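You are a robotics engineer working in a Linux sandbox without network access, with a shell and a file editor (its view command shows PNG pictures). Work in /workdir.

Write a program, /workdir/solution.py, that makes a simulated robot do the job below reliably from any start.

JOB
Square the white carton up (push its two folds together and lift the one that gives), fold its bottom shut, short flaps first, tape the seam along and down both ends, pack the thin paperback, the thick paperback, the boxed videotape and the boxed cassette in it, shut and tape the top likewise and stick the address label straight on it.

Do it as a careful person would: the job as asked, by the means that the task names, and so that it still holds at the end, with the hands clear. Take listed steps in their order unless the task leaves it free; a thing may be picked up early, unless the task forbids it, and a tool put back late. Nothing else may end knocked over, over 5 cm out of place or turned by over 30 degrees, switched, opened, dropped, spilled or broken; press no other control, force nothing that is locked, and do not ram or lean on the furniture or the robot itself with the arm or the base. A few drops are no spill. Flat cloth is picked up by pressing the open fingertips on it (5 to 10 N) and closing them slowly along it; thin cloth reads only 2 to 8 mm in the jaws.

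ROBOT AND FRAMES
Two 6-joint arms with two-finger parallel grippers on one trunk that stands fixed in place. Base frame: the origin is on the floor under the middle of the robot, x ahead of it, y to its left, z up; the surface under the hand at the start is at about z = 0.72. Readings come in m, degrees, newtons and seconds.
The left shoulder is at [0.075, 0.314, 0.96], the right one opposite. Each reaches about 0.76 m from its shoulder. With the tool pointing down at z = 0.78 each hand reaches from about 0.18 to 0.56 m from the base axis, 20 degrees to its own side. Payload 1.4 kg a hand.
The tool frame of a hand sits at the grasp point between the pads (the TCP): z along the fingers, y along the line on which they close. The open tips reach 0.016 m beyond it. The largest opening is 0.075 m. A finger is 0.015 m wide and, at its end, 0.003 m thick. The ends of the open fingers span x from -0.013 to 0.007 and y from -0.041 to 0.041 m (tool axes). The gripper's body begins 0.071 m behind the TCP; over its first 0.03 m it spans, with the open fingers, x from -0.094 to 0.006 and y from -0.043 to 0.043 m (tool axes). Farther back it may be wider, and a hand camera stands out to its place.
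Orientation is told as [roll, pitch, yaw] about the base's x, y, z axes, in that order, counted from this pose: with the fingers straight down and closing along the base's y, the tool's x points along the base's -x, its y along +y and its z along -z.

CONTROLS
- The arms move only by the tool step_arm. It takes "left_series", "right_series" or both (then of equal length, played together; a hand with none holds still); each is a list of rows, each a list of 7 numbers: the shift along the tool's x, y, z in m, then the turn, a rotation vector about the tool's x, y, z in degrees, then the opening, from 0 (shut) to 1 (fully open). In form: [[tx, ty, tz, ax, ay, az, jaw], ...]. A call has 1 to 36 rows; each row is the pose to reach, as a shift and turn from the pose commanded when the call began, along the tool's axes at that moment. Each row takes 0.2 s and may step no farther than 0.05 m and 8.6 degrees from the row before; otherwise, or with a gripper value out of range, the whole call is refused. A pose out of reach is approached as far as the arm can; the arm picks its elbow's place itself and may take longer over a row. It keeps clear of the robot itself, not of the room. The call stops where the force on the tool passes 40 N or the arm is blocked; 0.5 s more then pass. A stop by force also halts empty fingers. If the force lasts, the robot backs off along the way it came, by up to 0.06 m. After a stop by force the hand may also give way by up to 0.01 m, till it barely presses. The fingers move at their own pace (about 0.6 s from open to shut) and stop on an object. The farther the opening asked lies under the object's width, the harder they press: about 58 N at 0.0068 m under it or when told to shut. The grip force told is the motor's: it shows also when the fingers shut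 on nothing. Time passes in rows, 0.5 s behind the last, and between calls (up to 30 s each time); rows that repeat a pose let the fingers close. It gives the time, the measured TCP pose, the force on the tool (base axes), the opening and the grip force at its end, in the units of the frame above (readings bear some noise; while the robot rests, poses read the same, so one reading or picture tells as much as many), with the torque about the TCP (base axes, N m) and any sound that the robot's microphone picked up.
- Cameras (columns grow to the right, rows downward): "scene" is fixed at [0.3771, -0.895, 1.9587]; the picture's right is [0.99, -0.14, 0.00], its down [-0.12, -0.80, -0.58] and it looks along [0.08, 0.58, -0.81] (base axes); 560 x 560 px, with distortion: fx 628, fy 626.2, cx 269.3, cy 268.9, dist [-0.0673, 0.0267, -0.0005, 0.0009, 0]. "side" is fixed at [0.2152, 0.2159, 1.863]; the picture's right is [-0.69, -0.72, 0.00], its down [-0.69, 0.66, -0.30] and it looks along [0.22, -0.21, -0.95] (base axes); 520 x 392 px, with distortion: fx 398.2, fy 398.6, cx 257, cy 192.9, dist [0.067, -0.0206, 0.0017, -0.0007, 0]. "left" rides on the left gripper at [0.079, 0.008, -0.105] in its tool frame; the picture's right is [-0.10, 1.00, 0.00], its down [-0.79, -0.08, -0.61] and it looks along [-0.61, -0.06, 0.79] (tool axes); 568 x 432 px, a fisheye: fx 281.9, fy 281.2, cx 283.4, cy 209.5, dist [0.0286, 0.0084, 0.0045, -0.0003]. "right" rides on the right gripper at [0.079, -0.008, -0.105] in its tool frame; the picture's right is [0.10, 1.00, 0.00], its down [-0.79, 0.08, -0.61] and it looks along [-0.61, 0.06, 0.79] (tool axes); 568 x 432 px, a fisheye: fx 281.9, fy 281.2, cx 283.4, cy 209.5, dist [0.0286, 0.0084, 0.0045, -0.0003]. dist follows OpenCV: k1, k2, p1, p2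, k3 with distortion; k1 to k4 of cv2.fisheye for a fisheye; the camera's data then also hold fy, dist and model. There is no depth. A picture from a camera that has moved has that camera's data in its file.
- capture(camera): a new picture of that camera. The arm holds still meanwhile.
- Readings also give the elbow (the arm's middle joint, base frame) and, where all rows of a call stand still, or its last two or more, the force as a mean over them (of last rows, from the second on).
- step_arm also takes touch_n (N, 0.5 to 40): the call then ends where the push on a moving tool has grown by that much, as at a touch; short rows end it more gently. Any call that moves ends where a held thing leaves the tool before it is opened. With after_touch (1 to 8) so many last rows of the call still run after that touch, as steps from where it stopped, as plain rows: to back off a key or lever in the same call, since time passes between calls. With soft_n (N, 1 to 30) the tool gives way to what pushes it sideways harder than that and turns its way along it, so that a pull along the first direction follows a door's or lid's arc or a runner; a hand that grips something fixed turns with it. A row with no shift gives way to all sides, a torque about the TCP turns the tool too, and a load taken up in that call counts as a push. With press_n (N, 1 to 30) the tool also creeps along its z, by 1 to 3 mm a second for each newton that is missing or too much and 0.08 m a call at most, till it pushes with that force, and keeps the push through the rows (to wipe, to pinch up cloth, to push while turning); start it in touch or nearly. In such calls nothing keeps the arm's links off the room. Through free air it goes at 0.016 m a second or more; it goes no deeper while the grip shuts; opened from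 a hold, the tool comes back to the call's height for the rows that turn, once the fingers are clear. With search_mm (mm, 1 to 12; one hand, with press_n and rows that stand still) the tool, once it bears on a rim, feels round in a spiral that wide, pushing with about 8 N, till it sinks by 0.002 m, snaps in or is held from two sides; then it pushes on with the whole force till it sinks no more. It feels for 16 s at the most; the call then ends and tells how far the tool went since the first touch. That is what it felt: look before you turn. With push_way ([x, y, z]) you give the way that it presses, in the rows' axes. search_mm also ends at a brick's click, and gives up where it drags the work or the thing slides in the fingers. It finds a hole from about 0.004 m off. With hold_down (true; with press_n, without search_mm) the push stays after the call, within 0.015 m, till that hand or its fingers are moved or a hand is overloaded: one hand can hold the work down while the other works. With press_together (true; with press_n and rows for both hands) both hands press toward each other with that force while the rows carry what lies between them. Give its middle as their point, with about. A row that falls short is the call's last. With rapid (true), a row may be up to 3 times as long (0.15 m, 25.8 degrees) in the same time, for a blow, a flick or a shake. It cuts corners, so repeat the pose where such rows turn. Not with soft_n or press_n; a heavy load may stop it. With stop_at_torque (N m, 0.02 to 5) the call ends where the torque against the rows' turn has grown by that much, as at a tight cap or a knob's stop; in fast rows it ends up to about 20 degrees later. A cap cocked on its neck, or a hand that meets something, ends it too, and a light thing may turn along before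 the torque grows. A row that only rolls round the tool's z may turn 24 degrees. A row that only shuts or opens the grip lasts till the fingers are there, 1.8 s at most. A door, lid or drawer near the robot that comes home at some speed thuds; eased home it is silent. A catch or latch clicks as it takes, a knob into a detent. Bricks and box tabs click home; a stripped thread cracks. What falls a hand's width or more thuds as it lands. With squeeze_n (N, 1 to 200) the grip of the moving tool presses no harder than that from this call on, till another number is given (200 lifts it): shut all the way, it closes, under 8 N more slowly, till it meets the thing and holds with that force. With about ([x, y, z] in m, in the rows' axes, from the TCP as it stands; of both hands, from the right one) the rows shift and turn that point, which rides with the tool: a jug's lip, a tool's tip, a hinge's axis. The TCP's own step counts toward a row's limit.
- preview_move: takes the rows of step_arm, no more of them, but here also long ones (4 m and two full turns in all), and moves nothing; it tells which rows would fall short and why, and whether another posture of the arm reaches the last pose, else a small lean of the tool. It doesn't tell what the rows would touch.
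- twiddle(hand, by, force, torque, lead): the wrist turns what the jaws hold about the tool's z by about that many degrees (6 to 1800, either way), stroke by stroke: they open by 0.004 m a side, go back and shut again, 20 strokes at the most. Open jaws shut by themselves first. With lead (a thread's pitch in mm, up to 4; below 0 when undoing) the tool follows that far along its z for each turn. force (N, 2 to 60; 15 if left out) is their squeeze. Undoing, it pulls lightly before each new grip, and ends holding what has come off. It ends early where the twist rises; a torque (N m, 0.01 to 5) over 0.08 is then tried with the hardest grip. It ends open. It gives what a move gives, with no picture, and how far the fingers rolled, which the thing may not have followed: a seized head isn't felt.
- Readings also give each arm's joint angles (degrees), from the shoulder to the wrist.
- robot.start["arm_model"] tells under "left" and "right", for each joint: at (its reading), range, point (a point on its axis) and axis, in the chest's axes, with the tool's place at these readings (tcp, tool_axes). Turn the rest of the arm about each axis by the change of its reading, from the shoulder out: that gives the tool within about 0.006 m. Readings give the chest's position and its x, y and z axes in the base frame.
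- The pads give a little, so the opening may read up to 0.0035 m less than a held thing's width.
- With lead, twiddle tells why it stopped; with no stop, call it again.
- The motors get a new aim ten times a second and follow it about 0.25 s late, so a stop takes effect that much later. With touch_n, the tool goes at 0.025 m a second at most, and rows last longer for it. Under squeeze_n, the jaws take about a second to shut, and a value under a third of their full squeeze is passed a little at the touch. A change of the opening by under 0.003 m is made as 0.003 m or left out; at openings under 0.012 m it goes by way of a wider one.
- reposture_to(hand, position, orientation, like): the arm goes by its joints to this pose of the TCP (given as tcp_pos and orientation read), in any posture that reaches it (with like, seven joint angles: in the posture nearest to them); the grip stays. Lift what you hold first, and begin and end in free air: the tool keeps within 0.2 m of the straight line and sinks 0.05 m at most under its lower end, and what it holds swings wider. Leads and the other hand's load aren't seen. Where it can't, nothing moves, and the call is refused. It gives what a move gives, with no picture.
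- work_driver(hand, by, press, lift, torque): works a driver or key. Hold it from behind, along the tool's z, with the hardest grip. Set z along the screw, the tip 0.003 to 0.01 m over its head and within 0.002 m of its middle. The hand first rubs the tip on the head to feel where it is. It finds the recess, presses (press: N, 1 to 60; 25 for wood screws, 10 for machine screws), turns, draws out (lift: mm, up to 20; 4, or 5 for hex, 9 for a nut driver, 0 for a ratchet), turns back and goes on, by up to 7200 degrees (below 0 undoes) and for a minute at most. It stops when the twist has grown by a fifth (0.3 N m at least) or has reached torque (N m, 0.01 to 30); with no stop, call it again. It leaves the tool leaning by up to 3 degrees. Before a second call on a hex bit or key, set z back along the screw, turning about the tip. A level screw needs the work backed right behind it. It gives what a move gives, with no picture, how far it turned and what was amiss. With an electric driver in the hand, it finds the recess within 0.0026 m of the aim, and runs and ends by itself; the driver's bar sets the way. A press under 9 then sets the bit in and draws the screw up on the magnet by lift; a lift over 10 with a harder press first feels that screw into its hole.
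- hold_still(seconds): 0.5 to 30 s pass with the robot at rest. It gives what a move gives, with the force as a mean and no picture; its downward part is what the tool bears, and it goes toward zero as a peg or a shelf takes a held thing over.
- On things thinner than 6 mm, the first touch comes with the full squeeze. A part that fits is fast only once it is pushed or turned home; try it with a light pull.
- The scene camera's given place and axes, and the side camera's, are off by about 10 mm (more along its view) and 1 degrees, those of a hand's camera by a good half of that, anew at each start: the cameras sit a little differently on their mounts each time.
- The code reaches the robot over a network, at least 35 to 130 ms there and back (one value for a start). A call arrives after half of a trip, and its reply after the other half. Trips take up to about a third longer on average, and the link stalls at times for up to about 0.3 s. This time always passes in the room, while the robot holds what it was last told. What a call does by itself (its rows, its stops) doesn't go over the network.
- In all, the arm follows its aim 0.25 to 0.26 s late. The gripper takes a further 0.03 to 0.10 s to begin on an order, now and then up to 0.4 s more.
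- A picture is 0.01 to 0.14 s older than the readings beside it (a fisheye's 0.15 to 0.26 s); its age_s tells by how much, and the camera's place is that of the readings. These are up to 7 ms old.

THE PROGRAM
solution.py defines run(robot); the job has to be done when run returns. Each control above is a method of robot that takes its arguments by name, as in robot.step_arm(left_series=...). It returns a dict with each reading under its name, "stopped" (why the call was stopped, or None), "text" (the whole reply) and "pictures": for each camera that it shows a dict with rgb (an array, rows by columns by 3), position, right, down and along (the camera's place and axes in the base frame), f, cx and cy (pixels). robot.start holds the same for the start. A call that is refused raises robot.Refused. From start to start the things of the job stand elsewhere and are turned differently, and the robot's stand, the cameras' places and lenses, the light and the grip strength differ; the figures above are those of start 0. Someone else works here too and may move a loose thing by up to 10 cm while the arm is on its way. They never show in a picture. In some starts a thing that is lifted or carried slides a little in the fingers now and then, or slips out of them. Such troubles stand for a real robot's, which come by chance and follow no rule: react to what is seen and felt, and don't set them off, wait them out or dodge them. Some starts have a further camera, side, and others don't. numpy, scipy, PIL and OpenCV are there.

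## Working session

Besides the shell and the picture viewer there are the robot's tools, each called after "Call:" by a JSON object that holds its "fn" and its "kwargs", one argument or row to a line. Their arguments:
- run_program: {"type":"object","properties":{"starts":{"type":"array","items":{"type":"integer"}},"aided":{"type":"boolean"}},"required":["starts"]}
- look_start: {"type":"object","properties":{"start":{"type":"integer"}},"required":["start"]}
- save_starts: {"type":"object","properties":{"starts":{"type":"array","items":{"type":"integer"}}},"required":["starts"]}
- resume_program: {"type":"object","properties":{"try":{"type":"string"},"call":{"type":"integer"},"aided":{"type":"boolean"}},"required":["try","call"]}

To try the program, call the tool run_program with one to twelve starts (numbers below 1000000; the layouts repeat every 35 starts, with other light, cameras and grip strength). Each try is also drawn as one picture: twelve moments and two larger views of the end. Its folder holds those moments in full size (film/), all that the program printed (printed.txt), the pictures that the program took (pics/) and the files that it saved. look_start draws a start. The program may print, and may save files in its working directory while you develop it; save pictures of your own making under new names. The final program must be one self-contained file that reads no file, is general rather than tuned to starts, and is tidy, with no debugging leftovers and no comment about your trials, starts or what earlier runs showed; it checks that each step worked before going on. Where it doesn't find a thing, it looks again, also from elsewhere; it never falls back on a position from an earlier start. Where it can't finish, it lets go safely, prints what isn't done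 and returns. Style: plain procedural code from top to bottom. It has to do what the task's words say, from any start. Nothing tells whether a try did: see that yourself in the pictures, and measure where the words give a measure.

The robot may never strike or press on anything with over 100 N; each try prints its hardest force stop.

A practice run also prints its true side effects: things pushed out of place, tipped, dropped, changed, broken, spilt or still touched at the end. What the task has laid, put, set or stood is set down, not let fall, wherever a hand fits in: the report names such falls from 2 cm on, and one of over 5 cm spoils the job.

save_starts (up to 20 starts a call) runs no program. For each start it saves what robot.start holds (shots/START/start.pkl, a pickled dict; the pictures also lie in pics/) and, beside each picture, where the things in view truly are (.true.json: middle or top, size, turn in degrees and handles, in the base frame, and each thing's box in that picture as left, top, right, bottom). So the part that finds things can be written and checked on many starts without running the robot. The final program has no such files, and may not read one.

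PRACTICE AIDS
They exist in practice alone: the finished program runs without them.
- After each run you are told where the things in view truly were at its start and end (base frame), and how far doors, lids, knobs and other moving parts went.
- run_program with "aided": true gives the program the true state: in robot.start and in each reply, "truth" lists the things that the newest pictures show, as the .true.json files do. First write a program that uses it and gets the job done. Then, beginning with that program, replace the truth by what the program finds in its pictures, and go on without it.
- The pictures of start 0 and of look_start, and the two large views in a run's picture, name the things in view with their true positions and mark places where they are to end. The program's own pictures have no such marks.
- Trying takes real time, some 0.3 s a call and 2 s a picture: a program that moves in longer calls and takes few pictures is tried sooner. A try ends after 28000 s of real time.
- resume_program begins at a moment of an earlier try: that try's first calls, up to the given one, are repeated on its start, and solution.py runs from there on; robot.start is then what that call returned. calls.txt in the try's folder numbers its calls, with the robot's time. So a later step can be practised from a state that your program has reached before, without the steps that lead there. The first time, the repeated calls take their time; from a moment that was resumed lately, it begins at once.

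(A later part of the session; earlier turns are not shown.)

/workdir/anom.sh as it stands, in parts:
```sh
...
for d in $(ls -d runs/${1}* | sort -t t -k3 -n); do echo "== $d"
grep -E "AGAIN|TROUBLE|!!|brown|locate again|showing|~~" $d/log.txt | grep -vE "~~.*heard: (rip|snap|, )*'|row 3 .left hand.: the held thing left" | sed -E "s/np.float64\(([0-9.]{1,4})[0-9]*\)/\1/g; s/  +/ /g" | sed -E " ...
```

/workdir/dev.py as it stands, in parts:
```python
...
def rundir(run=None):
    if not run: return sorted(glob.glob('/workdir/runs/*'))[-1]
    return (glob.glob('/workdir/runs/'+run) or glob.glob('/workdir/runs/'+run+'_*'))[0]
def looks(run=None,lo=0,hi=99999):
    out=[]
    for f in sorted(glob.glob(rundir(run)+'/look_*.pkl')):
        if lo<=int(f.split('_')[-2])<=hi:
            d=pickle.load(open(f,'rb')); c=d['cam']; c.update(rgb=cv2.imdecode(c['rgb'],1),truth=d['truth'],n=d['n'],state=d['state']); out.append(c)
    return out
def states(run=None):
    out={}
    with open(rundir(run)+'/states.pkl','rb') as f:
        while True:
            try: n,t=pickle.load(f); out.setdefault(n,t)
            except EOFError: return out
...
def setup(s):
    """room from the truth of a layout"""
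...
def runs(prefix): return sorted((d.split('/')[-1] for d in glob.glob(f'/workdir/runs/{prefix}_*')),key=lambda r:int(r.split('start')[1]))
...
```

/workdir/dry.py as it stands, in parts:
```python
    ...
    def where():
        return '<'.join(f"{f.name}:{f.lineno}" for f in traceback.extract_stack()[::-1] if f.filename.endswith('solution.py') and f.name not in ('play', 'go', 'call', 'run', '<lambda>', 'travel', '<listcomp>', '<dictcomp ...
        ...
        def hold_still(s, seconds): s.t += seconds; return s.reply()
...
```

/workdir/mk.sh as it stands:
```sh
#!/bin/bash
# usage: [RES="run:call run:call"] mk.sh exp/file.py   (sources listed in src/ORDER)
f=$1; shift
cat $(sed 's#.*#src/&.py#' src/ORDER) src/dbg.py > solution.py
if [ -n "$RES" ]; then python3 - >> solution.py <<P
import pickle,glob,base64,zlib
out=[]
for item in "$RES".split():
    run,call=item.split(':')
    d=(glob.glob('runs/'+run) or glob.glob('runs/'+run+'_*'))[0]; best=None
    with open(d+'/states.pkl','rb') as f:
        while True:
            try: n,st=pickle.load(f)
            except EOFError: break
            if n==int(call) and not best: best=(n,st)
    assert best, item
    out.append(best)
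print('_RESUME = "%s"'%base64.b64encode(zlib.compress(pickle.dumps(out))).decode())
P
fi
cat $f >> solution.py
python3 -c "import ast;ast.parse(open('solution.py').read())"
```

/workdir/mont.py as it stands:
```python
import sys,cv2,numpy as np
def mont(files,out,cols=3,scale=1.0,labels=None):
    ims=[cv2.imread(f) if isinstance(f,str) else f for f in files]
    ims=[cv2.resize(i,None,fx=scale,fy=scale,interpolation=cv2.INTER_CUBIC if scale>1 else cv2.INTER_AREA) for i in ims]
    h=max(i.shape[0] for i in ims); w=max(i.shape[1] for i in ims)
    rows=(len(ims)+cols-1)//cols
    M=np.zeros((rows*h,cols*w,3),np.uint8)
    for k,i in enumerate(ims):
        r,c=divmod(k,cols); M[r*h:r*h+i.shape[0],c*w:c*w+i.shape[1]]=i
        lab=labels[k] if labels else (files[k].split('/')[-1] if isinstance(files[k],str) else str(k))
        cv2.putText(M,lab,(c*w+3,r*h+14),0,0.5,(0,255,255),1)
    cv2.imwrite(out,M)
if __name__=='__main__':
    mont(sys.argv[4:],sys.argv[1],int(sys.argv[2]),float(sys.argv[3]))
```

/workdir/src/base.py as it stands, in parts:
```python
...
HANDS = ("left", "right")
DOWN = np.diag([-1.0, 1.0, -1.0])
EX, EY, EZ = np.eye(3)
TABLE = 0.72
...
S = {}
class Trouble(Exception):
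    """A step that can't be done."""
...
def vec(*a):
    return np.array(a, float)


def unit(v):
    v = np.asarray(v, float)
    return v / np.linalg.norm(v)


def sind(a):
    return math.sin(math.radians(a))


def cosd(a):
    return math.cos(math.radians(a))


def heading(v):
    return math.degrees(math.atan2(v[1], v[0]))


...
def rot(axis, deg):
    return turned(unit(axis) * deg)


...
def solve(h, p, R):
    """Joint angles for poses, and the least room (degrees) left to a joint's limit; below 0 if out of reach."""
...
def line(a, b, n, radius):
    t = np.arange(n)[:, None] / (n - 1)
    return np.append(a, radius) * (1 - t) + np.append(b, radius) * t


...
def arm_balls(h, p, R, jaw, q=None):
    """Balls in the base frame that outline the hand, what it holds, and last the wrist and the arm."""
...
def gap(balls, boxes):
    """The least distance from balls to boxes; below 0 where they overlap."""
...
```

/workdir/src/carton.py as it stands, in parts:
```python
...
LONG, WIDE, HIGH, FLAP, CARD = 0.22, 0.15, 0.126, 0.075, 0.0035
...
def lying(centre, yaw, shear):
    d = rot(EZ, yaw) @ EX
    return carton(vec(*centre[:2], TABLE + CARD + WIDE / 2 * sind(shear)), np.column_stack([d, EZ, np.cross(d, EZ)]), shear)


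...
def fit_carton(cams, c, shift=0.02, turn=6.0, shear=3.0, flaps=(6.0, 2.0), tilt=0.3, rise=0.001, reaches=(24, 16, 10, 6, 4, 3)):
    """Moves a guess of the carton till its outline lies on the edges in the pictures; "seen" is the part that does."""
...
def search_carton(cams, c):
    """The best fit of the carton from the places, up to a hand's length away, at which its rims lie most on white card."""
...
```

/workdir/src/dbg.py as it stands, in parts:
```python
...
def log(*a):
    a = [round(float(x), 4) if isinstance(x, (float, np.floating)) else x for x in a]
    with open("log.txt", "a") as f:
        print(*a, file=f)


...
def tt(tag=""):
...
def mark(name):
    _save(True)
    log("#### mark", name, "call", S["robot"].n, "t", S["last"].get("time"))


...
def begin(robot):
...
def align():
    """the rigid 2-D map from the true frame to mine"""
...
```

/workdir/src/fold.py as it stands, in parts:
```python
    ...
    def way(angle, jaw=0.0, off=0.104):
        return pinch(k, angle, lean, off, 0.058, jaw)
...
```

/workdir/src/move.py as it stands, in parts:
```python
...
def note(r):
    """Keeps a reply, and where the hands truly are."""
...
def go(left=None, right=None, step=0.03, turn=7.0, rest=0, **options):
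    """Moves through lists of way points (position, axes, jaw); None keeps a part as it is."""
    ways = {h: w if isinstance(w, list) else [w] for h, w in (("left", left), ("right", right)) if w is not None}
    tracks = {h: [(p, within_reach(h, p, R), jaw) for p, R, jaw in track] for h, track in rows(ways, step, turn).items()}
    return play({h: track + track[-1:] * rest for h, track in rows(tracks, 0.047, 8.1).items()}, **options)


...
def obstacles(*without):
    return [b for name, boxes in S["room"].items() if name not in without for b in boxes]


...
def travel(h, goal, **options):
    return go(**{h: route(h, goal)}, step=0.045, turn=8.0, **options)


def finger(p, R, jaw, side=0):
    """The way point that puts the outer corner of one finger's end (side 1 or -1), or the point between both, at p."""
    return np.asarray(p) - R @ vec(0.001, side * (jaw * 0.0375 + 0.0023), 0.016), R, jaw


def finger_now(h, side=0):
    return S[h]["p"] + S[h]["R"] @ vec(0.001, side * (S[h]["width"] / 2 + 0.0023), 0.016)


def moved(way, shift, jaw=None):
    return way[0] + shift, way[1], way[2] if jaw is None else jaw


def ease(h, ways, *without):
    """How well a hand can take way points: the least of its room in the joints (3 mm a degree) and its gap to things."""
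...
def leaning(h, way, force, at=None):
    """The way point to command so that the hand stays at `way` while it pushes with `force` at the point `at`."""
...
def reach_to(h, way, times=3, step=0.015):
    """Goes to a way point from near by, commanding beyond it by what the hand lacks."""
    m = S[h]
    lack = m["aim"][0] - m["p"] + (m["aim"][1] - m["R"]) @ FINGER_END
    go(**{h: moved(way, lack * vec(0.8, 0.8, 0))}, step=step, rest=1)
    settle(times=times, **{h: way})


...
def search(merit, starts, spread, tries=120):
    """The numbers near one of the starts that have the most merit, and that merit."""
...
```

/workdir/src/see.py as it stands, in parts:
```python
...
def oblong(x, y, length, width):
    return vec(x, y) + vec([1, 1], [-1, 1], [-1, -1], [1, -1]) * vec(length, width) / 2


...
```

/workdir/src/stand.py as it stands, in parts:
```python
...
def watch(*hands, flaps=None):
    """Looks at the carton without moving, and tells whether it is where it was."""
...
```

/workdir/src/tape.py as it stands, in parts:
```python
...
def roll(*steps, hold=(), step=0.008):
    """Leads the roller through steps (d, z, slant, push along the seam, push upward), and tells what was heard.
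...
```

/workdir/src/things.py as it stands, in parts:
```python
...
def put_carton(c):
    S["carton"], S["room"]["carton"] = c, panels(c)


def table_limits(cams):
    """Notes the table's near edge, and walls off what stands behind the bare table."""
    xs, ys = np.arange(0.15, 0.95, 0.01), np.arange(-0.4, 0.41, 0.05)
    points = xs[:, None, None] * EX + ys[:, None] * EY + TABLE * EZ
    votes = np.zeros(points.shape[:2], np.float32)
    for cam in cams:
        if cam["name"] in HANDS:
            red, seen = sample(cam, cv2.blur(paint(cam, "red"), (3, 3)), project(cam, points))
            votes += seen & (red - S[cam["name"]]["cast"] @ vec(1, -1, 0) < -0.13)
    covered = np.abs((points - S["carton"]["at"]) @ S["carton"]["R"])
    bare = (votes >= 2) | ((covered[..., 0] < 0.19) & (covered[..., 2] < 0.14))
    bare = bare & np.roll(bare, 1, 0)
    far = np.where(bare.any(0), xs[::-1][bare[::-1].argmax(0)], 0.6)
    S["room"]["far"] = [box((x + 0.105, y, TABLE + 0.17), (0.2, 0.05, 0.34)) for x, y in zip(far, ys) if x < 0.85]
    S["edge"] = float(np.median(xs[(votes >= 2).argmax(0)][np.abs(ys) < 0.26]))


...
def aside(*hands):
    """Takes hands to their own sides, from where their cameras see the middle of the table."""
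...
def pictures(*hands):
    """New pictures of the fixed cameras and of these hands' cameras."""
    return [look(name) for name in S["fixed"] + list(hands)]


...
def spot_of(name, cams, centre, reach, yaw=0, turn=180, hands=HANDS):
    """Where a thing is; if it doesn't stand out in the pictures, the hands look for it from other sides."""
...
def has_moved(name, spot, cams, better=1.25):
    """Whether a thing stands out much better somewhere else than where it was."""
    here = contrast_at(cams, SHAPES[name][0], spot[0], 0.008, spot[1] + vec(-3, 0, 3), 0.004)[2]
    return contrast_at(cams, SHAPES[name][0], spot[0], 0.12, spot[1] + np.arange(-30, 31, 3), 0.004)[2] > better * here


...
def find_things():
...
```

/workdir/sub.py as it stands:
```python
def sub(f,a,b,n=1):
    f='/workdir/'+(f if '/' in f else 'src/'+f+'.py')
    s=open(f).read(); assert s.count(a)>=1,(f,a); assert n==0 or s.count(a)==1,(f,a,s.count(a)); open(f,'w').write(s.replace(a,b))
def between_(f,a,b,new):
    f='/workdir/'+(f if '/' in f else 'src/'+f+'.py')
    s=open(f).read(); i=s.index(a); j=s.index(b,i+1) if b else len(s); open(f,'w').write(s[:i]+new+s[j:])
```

View /workdir/v/a.png

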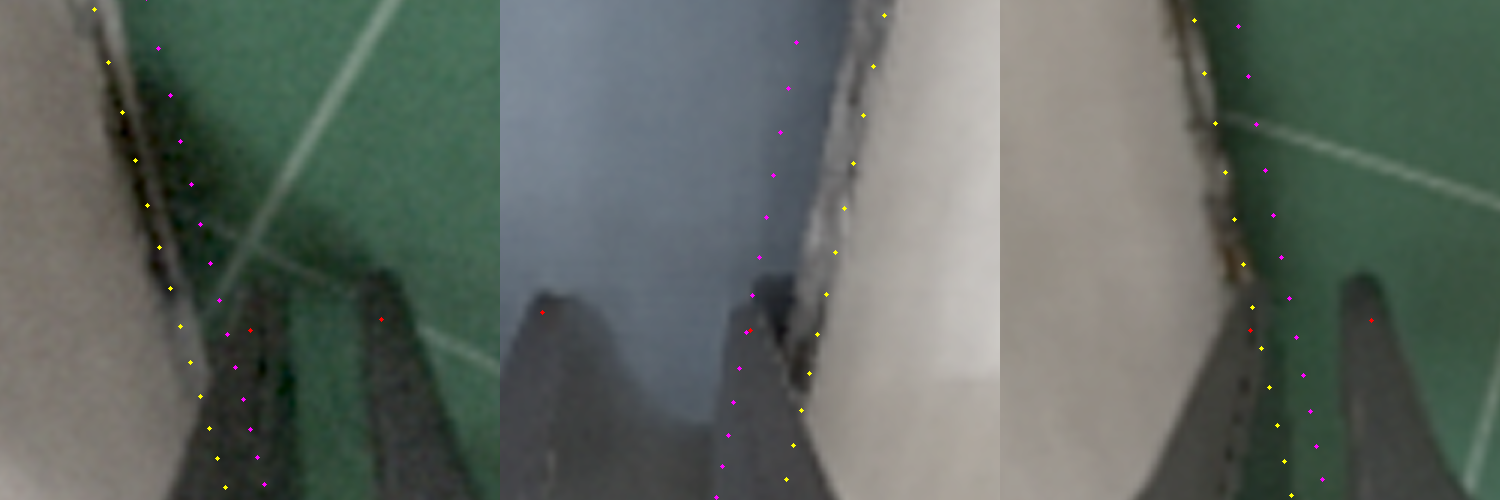

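```bash
cd /workdir && cp src/square.py old/square_v102.py && cat > src/square.py <<'E'


# ---------------------------------------------------------------- squaring the carton up

FOLD = 0.187
LEANS = (20, 25)
BITES = [(0.0034, 0.0084), (0.0034, 0.0084), (0.0028, 0.0076), (0.004, 0.0092), (0.0034, 0.0084)]


def fold_axes(yaw, lean, pitch):
    return rot(EZ, yaw + 90) @ rot(EX, lean) @ rot(EY, -pitch) @ DOWN


def bite_jaw(k, height):
    """The opening at which a leaning hand with one fingertip on the table has the other at the height of the crease."""
    return max(0.0, height / sind(LEANS[k]) - 0.0046) / 0.075


def fold_way(k, middle, yaw, pitch, height):
    """The way point that stands the left (0) or right (1) hand on the table beside its fold."""
    side, jaw = 2 * k - 1, k * bite_jaw(k, height)
    out = FOLD + 0.007 + (jaw * 0.075 + 0.0046) * cosd(LEANS[k])
    return finger(middle + rot(EZ, yaw) @ vec(side * out, 0, 0), fold_axes(yaw, side * LEANS[k], pitch), jaw, -side)


def flat_rim(at, yaw):
    corners = np.c_[oblong(0, 0, 0.374, 0.276), np.full(4, TABLE + 0.004)] @ rot(EZ, yaw).T + vec(at[0], at[1], 0)
    return np.vstack([line(a, b, 9, 0)[1:] for a, b in zip(corners, np.roll(corners, 1, 0))])


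def room_to_square(at, yaw):
    """How much room there is to square the carton up at a place, the point between the hands, and the best pitch for each."""
    d, along = rot(EZ, yaw).T[:2]
    rim = min(gap(flat_rim(at, yaw), obstacles("table", "carton")) + 0.008, at[0] - FOLD * abs(d[0]) - 0.07 * abs(d[1]) - S["edge"])
    stances = []
    for offset in (0, -0.04)[:1 + (rim > -0.01)]:
        middle, hands = vec(at[0], at[1], TABLE) + offset * along, []
        for k, h in enumerate(HANDS):
            options = []
            for pitch in (0, 8, 16):
                later = (finger(middle - 0.045 * d, fold_axes(yaw, -34, pitch), 0, -1),
                         finger(middle + 0.17 * d + 0.15 * EZ, fold_axes(yaw, LEANS[1], pitch), 0.2, 1))[k]
                room = ease(h, [fold_way(k, middle, yaw, pitch, BITES[0][k]), later], "table", "carton")
                options.append((min(room, 0.024) - 1.5e-4 * pitch + 0.05 * offset, pitch))
            hands.append(max(options))
        stances.append((min(rim, hands[0][0], hands[1][0]), middle, (hands[0][1], hands[1][1])))
    return max(stances, key=lambda stance: stance[0])


def flat_spot():
    """The middle and the turn of the carton, as if it lay flat from its left fold on."""
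    c = S["carton"]
    return (c["at"] + WIDE / 2 * (1 - cosd(c["shear"])) * c["R"][:, 0]) * vec(1, 1, 0) + TABLE * EZ, heading(c["R"][:, 0])


def slide_path(to):
    """Places (x, y, turn) by which the flat carton can slide to another, and the least gap that it keeps on the way."""
    (at, yaw), things = flat_spot(), obstacles("table", "carton")
    path = np.linspace((at[0], at[1], yaw), to, 3 + int(max(abs(to[2] - yaw) / 10, np.linalg.norm(to[:2] - at[:2]) / 0.03)))
    least = 0.012
    for x in path[1:-1]:
        rim = flat_rim(x[:2], x[2])
        room, y = max((min(gap(rim + (0, y, 0, 0), things), 0.012) - 0.05 * abs(y), y) for y in (0, -0.01, 0.01, -0.02, 0.02, -0.03, 0.03))
        least, x[1] = min(least, room), x[1] + y
    return path, least


def place_to_square():
    """The roomiest place (x, y, turn) near by to which the flat carton can slide."""
    at, yaw = flat_spot()

    def merit(x):
        room = min(room_to_square(x[:2], x[2])[0], 0.02) - 0.02 * np.linalg.norm(x[:2] - at[:2]) - 4e-5 * abs(x[2] - yaw)
        return room + (1.5 * min(slide_path(x)[1] - 0.004, 0) if room > -0.01 else -0.1)
    lane = (S["rack"][0][1] + S["board"][0][1]) / 2
    starts = [(x, lane + y, w) for x in np.arange(0.35, 0.51, 0.03) for y in (0, 0.015, 0.03, 0.045) for w in range(-120, -59, 10)]
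    return search(merit, [(at[0], at[1], yaw)] + starts, (0.015, 0.01, 5), 200)[0]


def flat_has_moved():
    if S["carton"]["shear"] > 10:
        return not watch()
    if not has_moved("flat carton", flat_spot(), pictures(*HANDS)):
        return False
    find_flat(*flat_spot())
    return True


def find_flat(at, yaw):
    aside(*HANDS)
    put_carton(lying(*spot_of("flat carton", pictures(*HANDS), at, 0.15, yaw, 60), 2))


def slide_flat(to):
    """Drags the flat carton toward a place with a fingertip of each hand pressed on it."""
    path = slide_path(to)[0]
    path = path[np.abs(path[:, 2] - path[0, 2]) < 56]
    paths = {}
    for h, side in zip(HANDS, (1, -1)):
        def ways(out, tilt):
            R = rot(EZ, heading(vec(*path[0, :2], 0) + side * 0.1 * EY - S[h]["shoulder"])) @ rot(EY, -tilt) @ DOWN
            return [finger(vec(x, y, TABLE) + rot(EZ, turn - path[:, 2].mean()) @ vec(0, side * out, 0.01), R, 0.0) for x, y, turn in path]
        paths[h] = max((ways(out, tilt) for tilt in (15, 25, 35) for out in (0.1, 0.085)), key=lambda w: min(ease(h, w, "table", "carton"), 0.02))
        travel(h, moved(paths[h][0], 0.05 * EZ))
    if flat_has_moved():
        return
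    drag = {h: 3 * (ways[-1][0] - ways[0][0]) / (np.linalg.norm(ways[-1][0] - ways[0][0]) + 0.003) - 4 * EZ for h, ways in paths.items()}
    go(**{h: [moved(ways[0], 0.01 * EZ), leaning(h, ways[0], -4 * EZ)] for h, ways in paths.items()}, step=0.015, rest=1)
    goals = {h: finger_now(h) + ways[-1][0] - ways[0][0] for h, ways in paths.items()}
    go(**{h: [leaning(h, way, drag[h]) for way in ways[1:]] for h, ways in paths.items()}, step=0.012, rest=1)
    for _ in range(2):
        lack = {h: (goals[h] - finger_now(h)) * vec(1, 1, 0) for h in HANDS}
        go(**{h: (S[h]["aim"][0] + np.clip(lack[h], -0.015, 0.015),) for h in HANDS}, step=0.008, rest=1)
    go(**{h: [(S[h]["p"], S[h]["R"]), (S[h]["p"] + 0.05 * EZ,)] for h in HANDS}, step=0.02)
    log("   slid to", path[-1])
    find_flat(vec(*path[-1, :2], TABLE), path[-1, 2])


def feel_table(**ways):
    """Lowers the hands to way points in short steps, each till it bears on the table."""
    go(**{h: [moved(way, 0.015 * EZ), moved(way, 0.007 * EZ)] for h, way in ways.items()}, step=0.012, rest=1)
    for z in np.arange(5, -9, -1.5) / 1000:
        go(**{h: moved(way, z * EZ) for h, way in ways.items()})
        ways = {h: way for h, way in ways.items() if z > 0.004 or S[h]["force"][2] < 6.5}
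        if not ways:
            return


def span():
    return np.linalg.norm(finger_now("left", -1) - finger_now("right", 1))


def close_in(R, d, width):
    """Steers the left fingertips along just over the table till the carton is between both hands, and tells whether it is."""
    aim = finger_now("left", -1) + 0.0026 * EZ
    level = aim[2]
    for _ in range(24):
        go(left=finger(aim, R, 0.0, -1))
        tip = finger_now("left", -1)
        log("      in", np.round(1000 * vec((aim - tip) @ d, aim[2] - level, tip[2] - level, span()), 1), np.round([S["left"]["force"] @ d, S["left"]["force"][2]]))
        if S["last"]["stopped"] or span() < width - 0.012:
            return False
        if (aim - tip) @ d > 0.008 and span() < width + 0.008 and tip[2] > level - 0.002:
            return True
        aim = aim + 0.7 * (level - tip[2]) * EZ + 0.003 * (abs(level - tip[2]) < 0.0012) * d
    return False


def push_folds(middle, yaw, pitches, heights):
    """Pushes the folds together and lifts the one that gives till the carton is past square; gives where its left fold ends."""
    d, first = rot(EZ, yaw) @ EX, S["carton"]["shear"]
    left, right = (fold_way(k, middle, yaw, pitches[k], heights[k]) for k in (0, 1))
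    swung = lambda shear: WIDE * ((cosd(shear) - 1) * d + (sind(shear) - sind(2)) * EZ)
    width = lambda shear: np.linalg.norm((LONG + WIDE + 0.004) * d + swung(shear))

    def folds(shear, lift=0.002):
        shift = np.interp(shear, (45, 90), (0, 0.14)) * d
        return staying + shift + np.interp(shear, (40, 45, 85, 92), (0, 0.01, 0.01, 0.005)) * EZ, rising + shift + swung(shear) + lift * EZ

    def left_at(p, force, lean=LEANS[0]):
        return leaning("left", finger(p, fold_axes(yaw, -lean, pitches[0]), bite_jaw(0, heights[0]), -1), force)

    def right_at(p, force, lean=LEANS[1]):
        return leaning("right", finger(p, fold_axes(yaw, lean, pitches[1]), right[2], 1), force, p)

    def squeeze(*steps):
        pairs = [(folds(shear, lift), push, np.interp(shear, (45, 92), (20, 34))) for shear, push, lift in steps]
        return not go(left=[left_at(a, push * unit(c - a), lean) for (a, c), push, lean in pairs],
                      right=[right_at(c, push * unit(a - c)) for (a, c), push, _ in pairs], step=0.02, turn=5)["stopped"]
    if first > 10:
        reach_to("right", moved(right, swung(first) - 0.008 * EZ))
        feel_table(left=left)
    else:
        feel_table(left=left, right=right)
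    rising, level = finger_now("right", 1) - swung(first), finger_now("left", -1)[2] + heights[0] - 0.0046 * sind(LEANS[0])
    log("   landed", np.round(1000 * (finger_now("left", 1)[2] - TABLE), 1), np.round(1000 * (finger_now("right", -1)[2] - TABLE), 1), S["left"]["force"][2], S["right"]["force"][2], pitches)
    opened = close_in(left[1], d, width(first))
    staying = vec(*finger_now("left", -1)[:2], level)
    if opened:
        ramp = [(2, push, 0.02) for push in (12, 14, 17, 20, 23)] + [(8, 25, 0.012), (15, 21, 0.005), (25, 14, 0.002), (40, 10, 0.002)]
        if first > 10:
            ramp = [(first, 10, 0), (max(first, 40), 10, 0.002)]
        else:
            go(left=left_at(staying, 3 * d - 6 * EZ), rest=2)
            log("   planted", np.round(1000 * (finger_now("left", -1) - staying), 1), S["left"]["force"], span())
            go(left=left_at(staying, 11 * d - 4 * EZ), right=right_at(rising, -8 * d - 3 * EZ), step=0.02, turn=5)
            log("   bitten", np.round(1000 * (finger_now("left", -1) - staying), 1), S["left"]["force"], span())
        opened = squeeze(*ramp) and -0.027 < span() - width(ramp[-1][0]) < 0.011
        tt("40"); log("   span", span(), np.round(1000 * (finger_now("left", -1) - staying), 1))
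        if not opened and not S["last"]["stopped"]:
            squeeze(((first + ramp[-1][0]) / 2, 10, 0), (first, 8, 0), (first, 0, 0))
    if not opened or not squeeze(*[(shear, 8, 0.002) for shear in (45, 55, 65, 75, 85, 92) if shear > first]):
        fold = finger_now("left", -1)
        go(**{h: [(S[h]["p"] + 0.003 * EZ, S[h]["R"]), (S[h]["p"] - 0.06 * S[h]["R"][:, 2],)] for h in HANDS}, step=0.02)
        return fold
    a, c = folds(92)
    log("   square", np.round(1000 * (finger_now("left", -1) - a), 1), S["left"]["force"], span())
    go(left=left_at(a, 0 * d, 34), right=right_at(c, -4 * d - 10 * EZ), step=0.01)
    go(left=[left_at(a - 0.03 * d + 0.02 * EZ, 0 * d, 30), left_at(a - 0.06 * d + 0.21 * EZ, 0 * d)])
    go(right=[right_at(folds(shear)[1], -4 * sind(shear) * d - 10 * EZ, 22 - (shear - 90) * 0.2) for shear in range(100, 141, 10)], step=0.02)
    note(S["robot"].hold_still(seconds=10))
    go(right=[right_at(folds(shear)[1] + (folds(92)[0] - folds(shear)[0]), 0 * d, 12) for shear in range(135, 70, -10)], step=0.02)
    go(right=moved(S["right"]["aim"] + (None,), 0.02 * d + 0.06 * EZ))
    return a


def find_lying(fold, yaw):
    """Finds the carton near where its left fold was, however far it has opened."""
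    aside(*HANDS)
    cams, d = pictures(*HANDS), rot(EZ, yaw) @ EX
    guesses = [lying(fold + (LONG + WIDE * cosd(shear)) / 2 * d, yaw, shear) for shear in (88, 65, 45, 25)]
    c = fit_carton(cams, guesses[0], shear=15)
    if c["seen"] < 0.65:
        fits = [fit_carton(cams, guess, 0.04, 10, 15, rise=0.01) for guess in guesses + [search_carton(cams, guess) for guess in guesses]]
        c = max(fits, key=lambda fit: fit["seen"])
    log("   fit", c["at"], heading(c["R"][:, 0]), c["shear"], c["seen"]); tt("after")
    if c["seen"] > 0.6 and c["shear"] > 10:
        put_carton(c)
    else:
        find_flat(fold + FOLD * d, yaw)


def square_up():
    slides = 0
    for heights in BITES:
        for _ in range(7):
            at, yaw = flat_spot()
            room, middle, pitches = room_to_square(at, yaw)
            log("   room", room, at, yaw, middle - at, pitches)
            if room < 0.012 - 0.002 * slides and S["carton"]["shear"] < 10:
                to = place_to_square()
                if room_to_square(to[:2], to[2])[0] > room + 0.003:
                    slide_flat(to)
                    slides += 1
                    continue
            mark("placed")
            for k, h in enumerate(HANDS):
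                travel(h, moved(fold_way(k, middle, yaw, pitches[k], heights[k]), (0.05 + k * WIDE * sind(S["carton"]["shear"])) * EZ))
            if not flat_has_moved():
                find_lying(push_folds(middle, yaw, pitches, heights) + at - middle, yaw)
                break
        if abs(S["carton"]["shear"] - 90) < 20:
            return
    raise Trouble("the carton is not squared up")
E
python3 - <<'E'
exec(open('/workdir/sub.py').read())
sub('things','''    S["edge"] = float(np.median(xs[(votes >= 2).argmax(0)][np.abs(ys) < 0.26]))''','''    S["edge"] = np.sort(np.where((votes >= 2).any(0), xs[(votes >= 2).argmax(0)], 1.0))[2]''')
E
grep -n "BITE_LEAN\|feel_table\|flat_spot\|fold_ways" src/*.py | grep -v "^src/square"
cat > /tmp/e.py <<'E'
exec(open('/workdir/dev.py').read())
out=[]
for r in runs('099')+runs('100')+runs('102'):
    with open(rundir(r)+'/states.pkl','rb') as f:
        while True:
            n,t=pickle.load(f)
            if 'edge' in t: break
    C=looks(r,0,29); S.clear(); S.update(t); old=S['edge']
    for c in C:
        if c['name'] in HANDS:
            pass
    try: C2=[dict(c,**dict(zip(('at','R'),cam_pose(c)))) if 0 else c for c in C]
    except: pass
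    table_limits(C); out.append(f"{r[9:]}:{old:.2f}>{S['edge']:.2f}")
print(' '.join(out))
E
python3 /tmp/e.py
```

```text
1:0.27>0.24 4:0.26>0.27 5:0.21>0.21 8:0.26>0.26 10:0.26>0.24 11:0.26>0.26 12:0.31>0.29 13:0.26>0.26 14:0.31>0.31 15:0.26>0.26 16:0.25>0.26 17:0.21>0.20 18:0.32>0.30 19:0.26>0.26 20:0.26>0.25 21:0.27>0.24 22:0.26>0.26 23:0.26>0.26 24:0.32>0.29 25:0.20>0.20 26:0.27>0.24 27:0.31>0.32 9:0.32>0.30 30:0.32>0.31 31:0.27>0.26 32:0.26>0.26 33:0.32>0.29 34:0.26>0.25 63:0.57>0.31
```

```bash
cd /workdir && python3 - <<'E'
exec(open('/workdir/sub.py').read())
sub('things','''    S["edge"] = np.sort(np.where((votes >= 2).any(0), xs[(votes >= 2).argmax(0)], 1.0))[2]''','''    near = np.sort(np.where((votes >= 2).any(0), xs[(votes >= 2).argmax(0)], 1.0))
    S["edge"] = np.median(near[near < near[2] + 0.045])''')
sub('square','''folds(shear)[1] + (folds(92)[0] - folds(shear)[0]), 0 * d, 12) for shear in range(135, 70, -10)]''','''folds(shear)[1], 0 * d, 12) for shear in range(135, 89, -9)]''')
E
python3 /tmp/e.py
cat > exp/sq.py <<'E'
def run(robot):
    begin(robot)
    if "edge" not in S:
        find_things(); align(); mark("found")
    try:
        square_up()
    except Trouble as why:
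        log("TROUBLE", why)
    mark("squared")
E
./mk.sh exp/sq.py
cat > rooms.py <<'E'
exec(open('/workdir/dev.py').read())
EDGE={1:.27,4:.26,5:.21,8:.26,10:.26,11:.26,12:.31,13:.26,14:.31,15:.26,16:.26,17:.21,18:.32,19:.26,20:.26,21:.27,22:.26,23:.26,24:.32,25:.2,26:.27,27:.31,9:.32,30:.32,31:.27,32:.26,33:.32,34:.26,28:.32,2:.21,7:.32}
for s in map(int,sys.argv[1:]):
    setup(s); S['edge']=EDGE.get(s,.27); t=time.time(); at,yaw=flat_spot(); r0=room_to_square(at,yaw)[0]; to=place_to_square(); r,m,p=room_to_square(to[:2],to[2])
    print(s,'now',round(r0,3),at[:2].round(3),round(yaw),'best',round(r,3),to.round(3),'off',round(np.linalg.norm(m[:2]-to[:2]),2),p,'path',round(slide_path(to)[1],3),round(time.time()-t),'s',flush=True)
E
(python3 rooms.py $(seq 0 17) > /tmp/o1 & python3 rooms.py $(seq 18 34) > /tmp/o2; wait); cat /tmp/o1 /tmp/o2 | sed -E 's/ +/ /g'
```

```text
1:0.27>0.25 4:0.26>0.27 5:0.21>0.21 8:0.26>0.26 10:0.26>0.26 11:0.26>0.27 12:0.31>0.30 13:0.26>0.27 14:0.31>0.31 15:0.26>0.28 16:0.25>0.28 17:0.21>0.20 18:0.32>0.30 19:0.26>0.26 20:0.26>0.26 21:0.27>0.25 22:0.26>0.26 23:0.26>0.26 24:0.32>0.30 25:0.20>0.21 26:0.27>0.25 27:0.31>0.32 9:0.32>0.31 30:0.32>0.32 31:0.27>0.26 32:0.26>0.27 33:0.32>0.30 34:0.26>0.26 63:0.57>0.31
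0 now -0.008 [ 0.49 -0.031] -67 best 0.009 [ 0.456 -0.031 -62.638] off 0.0 (16, 16) path 0.012 3 s
1 now -0.018 [ 0.454 -0.024] -84 best 0.02 [ 0.37 0.008 -90.477] off 0.04 (8, 8) path 0.012 4 s
2 now -0.007 [0.394 0.02 ] -90 best 0.02 [ 0.492 0.048 -80.815] off 0.0 (0, 8) path 0.012 4 s
3 now -0.018 [ 0.457 -0.162] -86 best 0.02 [ 0.442 -0.111 -110. ] off 0.0 (8, 16) path 0.011 4 s
4 now 0.012 [0.439 0.028] -101 best 0.02 [ 0.437 0.022 -102.087] off 0.0 (0, 16) path 0.012 4 s
5 now -0.005 [ 0.418 -0.003] -99 best 0.009 [ 0.399 0.026 -109.854] off 0.0 (0, 16) path 0.011 4 s
6 now -0.406 [0.454 0.217] 13 best 0.02 [ 0.484 0.13 -81.513] off 0.0 (0, 8) path 0.011 5 s
7 now 0.005 [ 0.49 -0.032] -103 best 0.02 [ 0.474 -0.012 -105.873] off 0.04 (0, 8) path 0.011 3 s
8 now -0.015 [0.401 0.04 ] -94 best 0.007 [ 0.359 0.047 -84.694] off 0.04 (0, 8) path 0.012 3 s
9 now -0.007 [ 0.495 -0.03 ] -90 best 0.02 [ 0.431 0.018 -91.893] off 0.04 (8, 8) path 0.012 4 s
10 now -0.013 [ 0.449 -0.032] -74 best 0.005 [ 0.533 -0.026 -78.439] off 0.0 (0, 16) path 0.011 3 s
11 now -0.043 [0.492 0.006] -54 best 0.019 [ 0.449 -0.004 -108.241] off 0.0 (0, 16) path 0.012 4 s
12 now -0.007 [ 0.495 -0.03 ] -90 best 0.02 [ 0.414 -0. -93.294] off 0.04 (8, 8) path 0.012 4 s
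13 now -0.044 [0.539 0.107] -64 best 0.015 [ 0.476 0.074 -114.079] off 0.0 (16, 16) path 0.012 4 s
14 now -0.022 [ 0.5 -0.033] -80 best 0.02 [ 0.414 0.01 -86.351] off 0.04 (16, 16) path 0.012 4 s
15 now -0.028 [0.516 0.067] -65 best 0.011 [ 0.44 0.024 -109.922] off 0.0 (0, 16) path 0.012 4 s
16 now -0.004 [0.409 0.007] -79 best 0.02 [ 0.383 -0.032 -87.271] off 0.04 (0, 8) path 0.012 4 s
17 now -0.021 [0.417 0.065] -89 best 0.02 [ 0.417 0.044 -67.319] off 0.0 (16, 8) path 0.012 4 s
18 now -0.005 [ 0.461 -0.062] -106 best 0.02 [ 0.438 -0.057 -91.343] off 0.04 (16, 16) path 0.012 3 s
19 now -0.007 [ 0.444 -0.13 ] -90 best 0.02 [ 0.411 -0.104 -106.386] off 0.0 (0, 16) path 0.012 4 s
20 now -0.007 [ 0.465 -0.049] -98 best 0.016 [ 0.37 -0.012 -90.769] off 0.04 (16, 8) path 0.011 4 s
21 now 0.012 [0.45 0.055] -118 best 0.02 [ 0.443 0.051 -109.99 ] off 0.0 (0, 16) path 0.012 4 s
22 now -0.026 [ 0.511 -0.011] -88 best 0.018 [ 0.375 -0.003 -89.779] off 0.04 (16, 16) path 0.011 4 s
23 now -0.022 [ 0.518 -0.087] -65 best 0.02 [ 0.385 -0.06 -92.539] off 0.04 (8, 8) path 0.011 4 s
24 now -0.025 [0.539 0.091] -71 best 0.02 [ 0.489 0.101 -72.732] off 0.0 (8, 16) path 0.012 3 s
25 now -0.007 [ 0.386 -0.102] -93 best 0.013 [ 0.419 -0.084 -65.163] off 0.0 (16, 8) path 0.012 4 s
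26 now -0.026 [ 0.474 -0.009] -75 best 0.006 [ 0.482 -0.026 -112.76 ] off 0.0 (16, 16) path 0.011 3 s
27 now -0.009 [ 0.454 -0.007] -84 best 0.004 [ 0.439 -0.017 -95.844] off 0.04 (0, 0) path 0.011 3 s
28 now 0.02 [0.436 0.039] -90 best 0.021 [ 0.431 0.041 -90.927] off 0.04 (0, 8) path 0.012 3 s
29 now -0.02 [0.47 0.072] -62 best 0.011 [ 0.437 0.022 -109.832] off 0.0 (0, 16) path 0.012 4 s
30 now 0.01 [ 0.491 -0.134] -99 best 0.02 [ 0.49 -0.131 -107.917] off 0.04 (8, 8) path 0.012 3 s
31 now -0.025 [0.517 0.011] -65 best 0.015 [ 0.361 0.009 -87.942] off 0.04 (8, 16) path 0.011 4 s
32 now -0.007 [ 0.445 -0.03 ] -90 best 0.02 [ 0.426 -0.007 -109.499] off 0.0 (0, 16) path 0.012 4 s
33 now -0.007 [ 0.494 -0.03 ] -90 best 0.018 [ 0.421 0.01 -86.054] off 0.04 (16, 16) path 0.012 3 s
34 now -0.262 [0.497 0.019] -3 best 0.017 [ 0.382 -0.07 -100.619] off 0.0 (0, 16) path 0.01 4 s
```

```bash
cd /workdir && cat > /tmp/g.py <<'E'
exec(open('/workdir/dev.py').read())
EDGE={1:.27,4:.26,5:.21,8:.26,10:.26,11:.26,12:.31,13:.26,14:.31,15:.26,16:.26,17:.21,18:.32,19:.26,20:.26,21:.27,22:.26,23:.26,24:.32,25:.2,26:.27,27:.31,9:.32,30:.32,31:.27,32:.26,33:.32,34:.26,28:.32,2:.21,7:.32}
for s in map(int,sys.argv[1:]):
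    setup(s); S['edge']=EDGE.get(s,.27); lane=(S["rack"][0][1]+S["board"][0][1])/2
    out=[]
    for x in np.arange(0.32,0.58,0.015):
        for w in range(-130,-49,5):
            out.append(max((room_to_square((x,lane+y),w)[0],x,y,w) for y in np.arange(-0.02,0.071,0.0075)))
    out.sort(reverse=True)
    print(s,[tuple(float(round(v,3)) for v in o) for o in out[:5]])
    r,x,y,w=out[0]; r,m,p=room_to_square((x,lane+y),w); d=rot(EZ,w)@EX
    print('   rim',round(gap(flat_rim((x,lane+y),w),obstacles('table','carton')),3),'edge',round(x-FOLD*abs(d[0])-0.07*abs(d[1])-S['edge'],3),p,[ (round(solve(h,*fold_way(k,m,w,p[k],BITES[0][k])[:2])[1]/300,3),min((round(gap(arm_balls(h,*fold_way(k,m,w,p[k],BITES[0][k])),b),3),n) for n,b in S['room'].items() if n not in ('table','carton'))) for k,h in enumerate(HANDS)],flush=True)
E
(python3 /tmp/g.py 0 5 8 > /tmp/o1 &  python3 /tmp/g.py 10 26 27 > /tmp/o2; wait); cat /tmp/o1 /tmp/o2 | sed 's/np.float64//g'
```

```text
0 [(0.013, 0.44, 0.002, -115.0), (0.012, 0.395, -0.012, -95.0), (0.012, 0.38, -0.005, -90.0), (0.012, 0.395, -0.012, -100.0), (0.011, 0.44, 0.01, -110.0)]
   rim 0.005 edge 0.028 (8, 16) [((0.044), ((0.015), 'boxed videotape')), ((0.091), ((0.029), 'gun'))]
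5 [(0.01, 0.56, 0.017, -85.0), (0.009, 0.455, 0.01, -65.0), (0.009, 0.44, 0.01, -60.0), (0.009, 0.53, 0.017, -85.0), (0.009, 0.515, 0.01, -85.0)]
   rim 0.027 edge 0.264 (0, 8) [((0.114), ((0.012), 'boxed videotape')), ((0.087), ((0.016), 'board'))]
8 [(0.006, 0.35, 0.01, -90.0), (0.005, 0.365, 0.01, -85.0), (0.005, 0.335, 0.017, -90.0), (0.004, 0.365, 0.002, -90.0), (0.004, 0.44, -0.02, -110.0)]
   rim 0.028 edge 0.02 (8, 8) [((0.121), ((0.009), 'thick paperback')), ((0.12), ((0.011), 'board'))]
10 [(0.006, 0.56, 0.01, -85.0), (0.005, 0.575, 0.01, -90.0), (0.004, 0.455, -0.02, -120.0), (0.004, 0.44, -0.02, -120.0), (0.004, 0.425, -0.02, -120.0)]
   rim 0.035 edge 0.214 (8, 16) [((0.106), ((0.007), 'thin paperback')), ((0.081), ((0.009), 'gun'))]
26 [(0.006, 0.455, 0.01, -115.0), (0.004, 0.44, 0.002, -125.0), (0.004, 0.575, 0.07, -90.0), (0.004, 0.485, 0.002, -115.0), (0.004, 0.485, -0.02, -120.0)]
   rim -0.0 edge 0.043 (8, 16) [((0.007), ((0.007), 'boxed videotape')), ((0.103), ((0.02), 'gun'))]
27 [(0.004, 0.395, -0.02, -90.0), (0.004, 0.44, -0.02, -105.0), (0.004, 0.41, -0.02, -95.0), (0.004, 0.41, -0.02, -90.0), (0.003, 0.455, -0.02, -105.0)]
   rim 0.009 edge 0.015 (0, 0) [((0.193), ((0.006), 'thin paperback')), ((0.192), ((0.008), 'board'))]
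```

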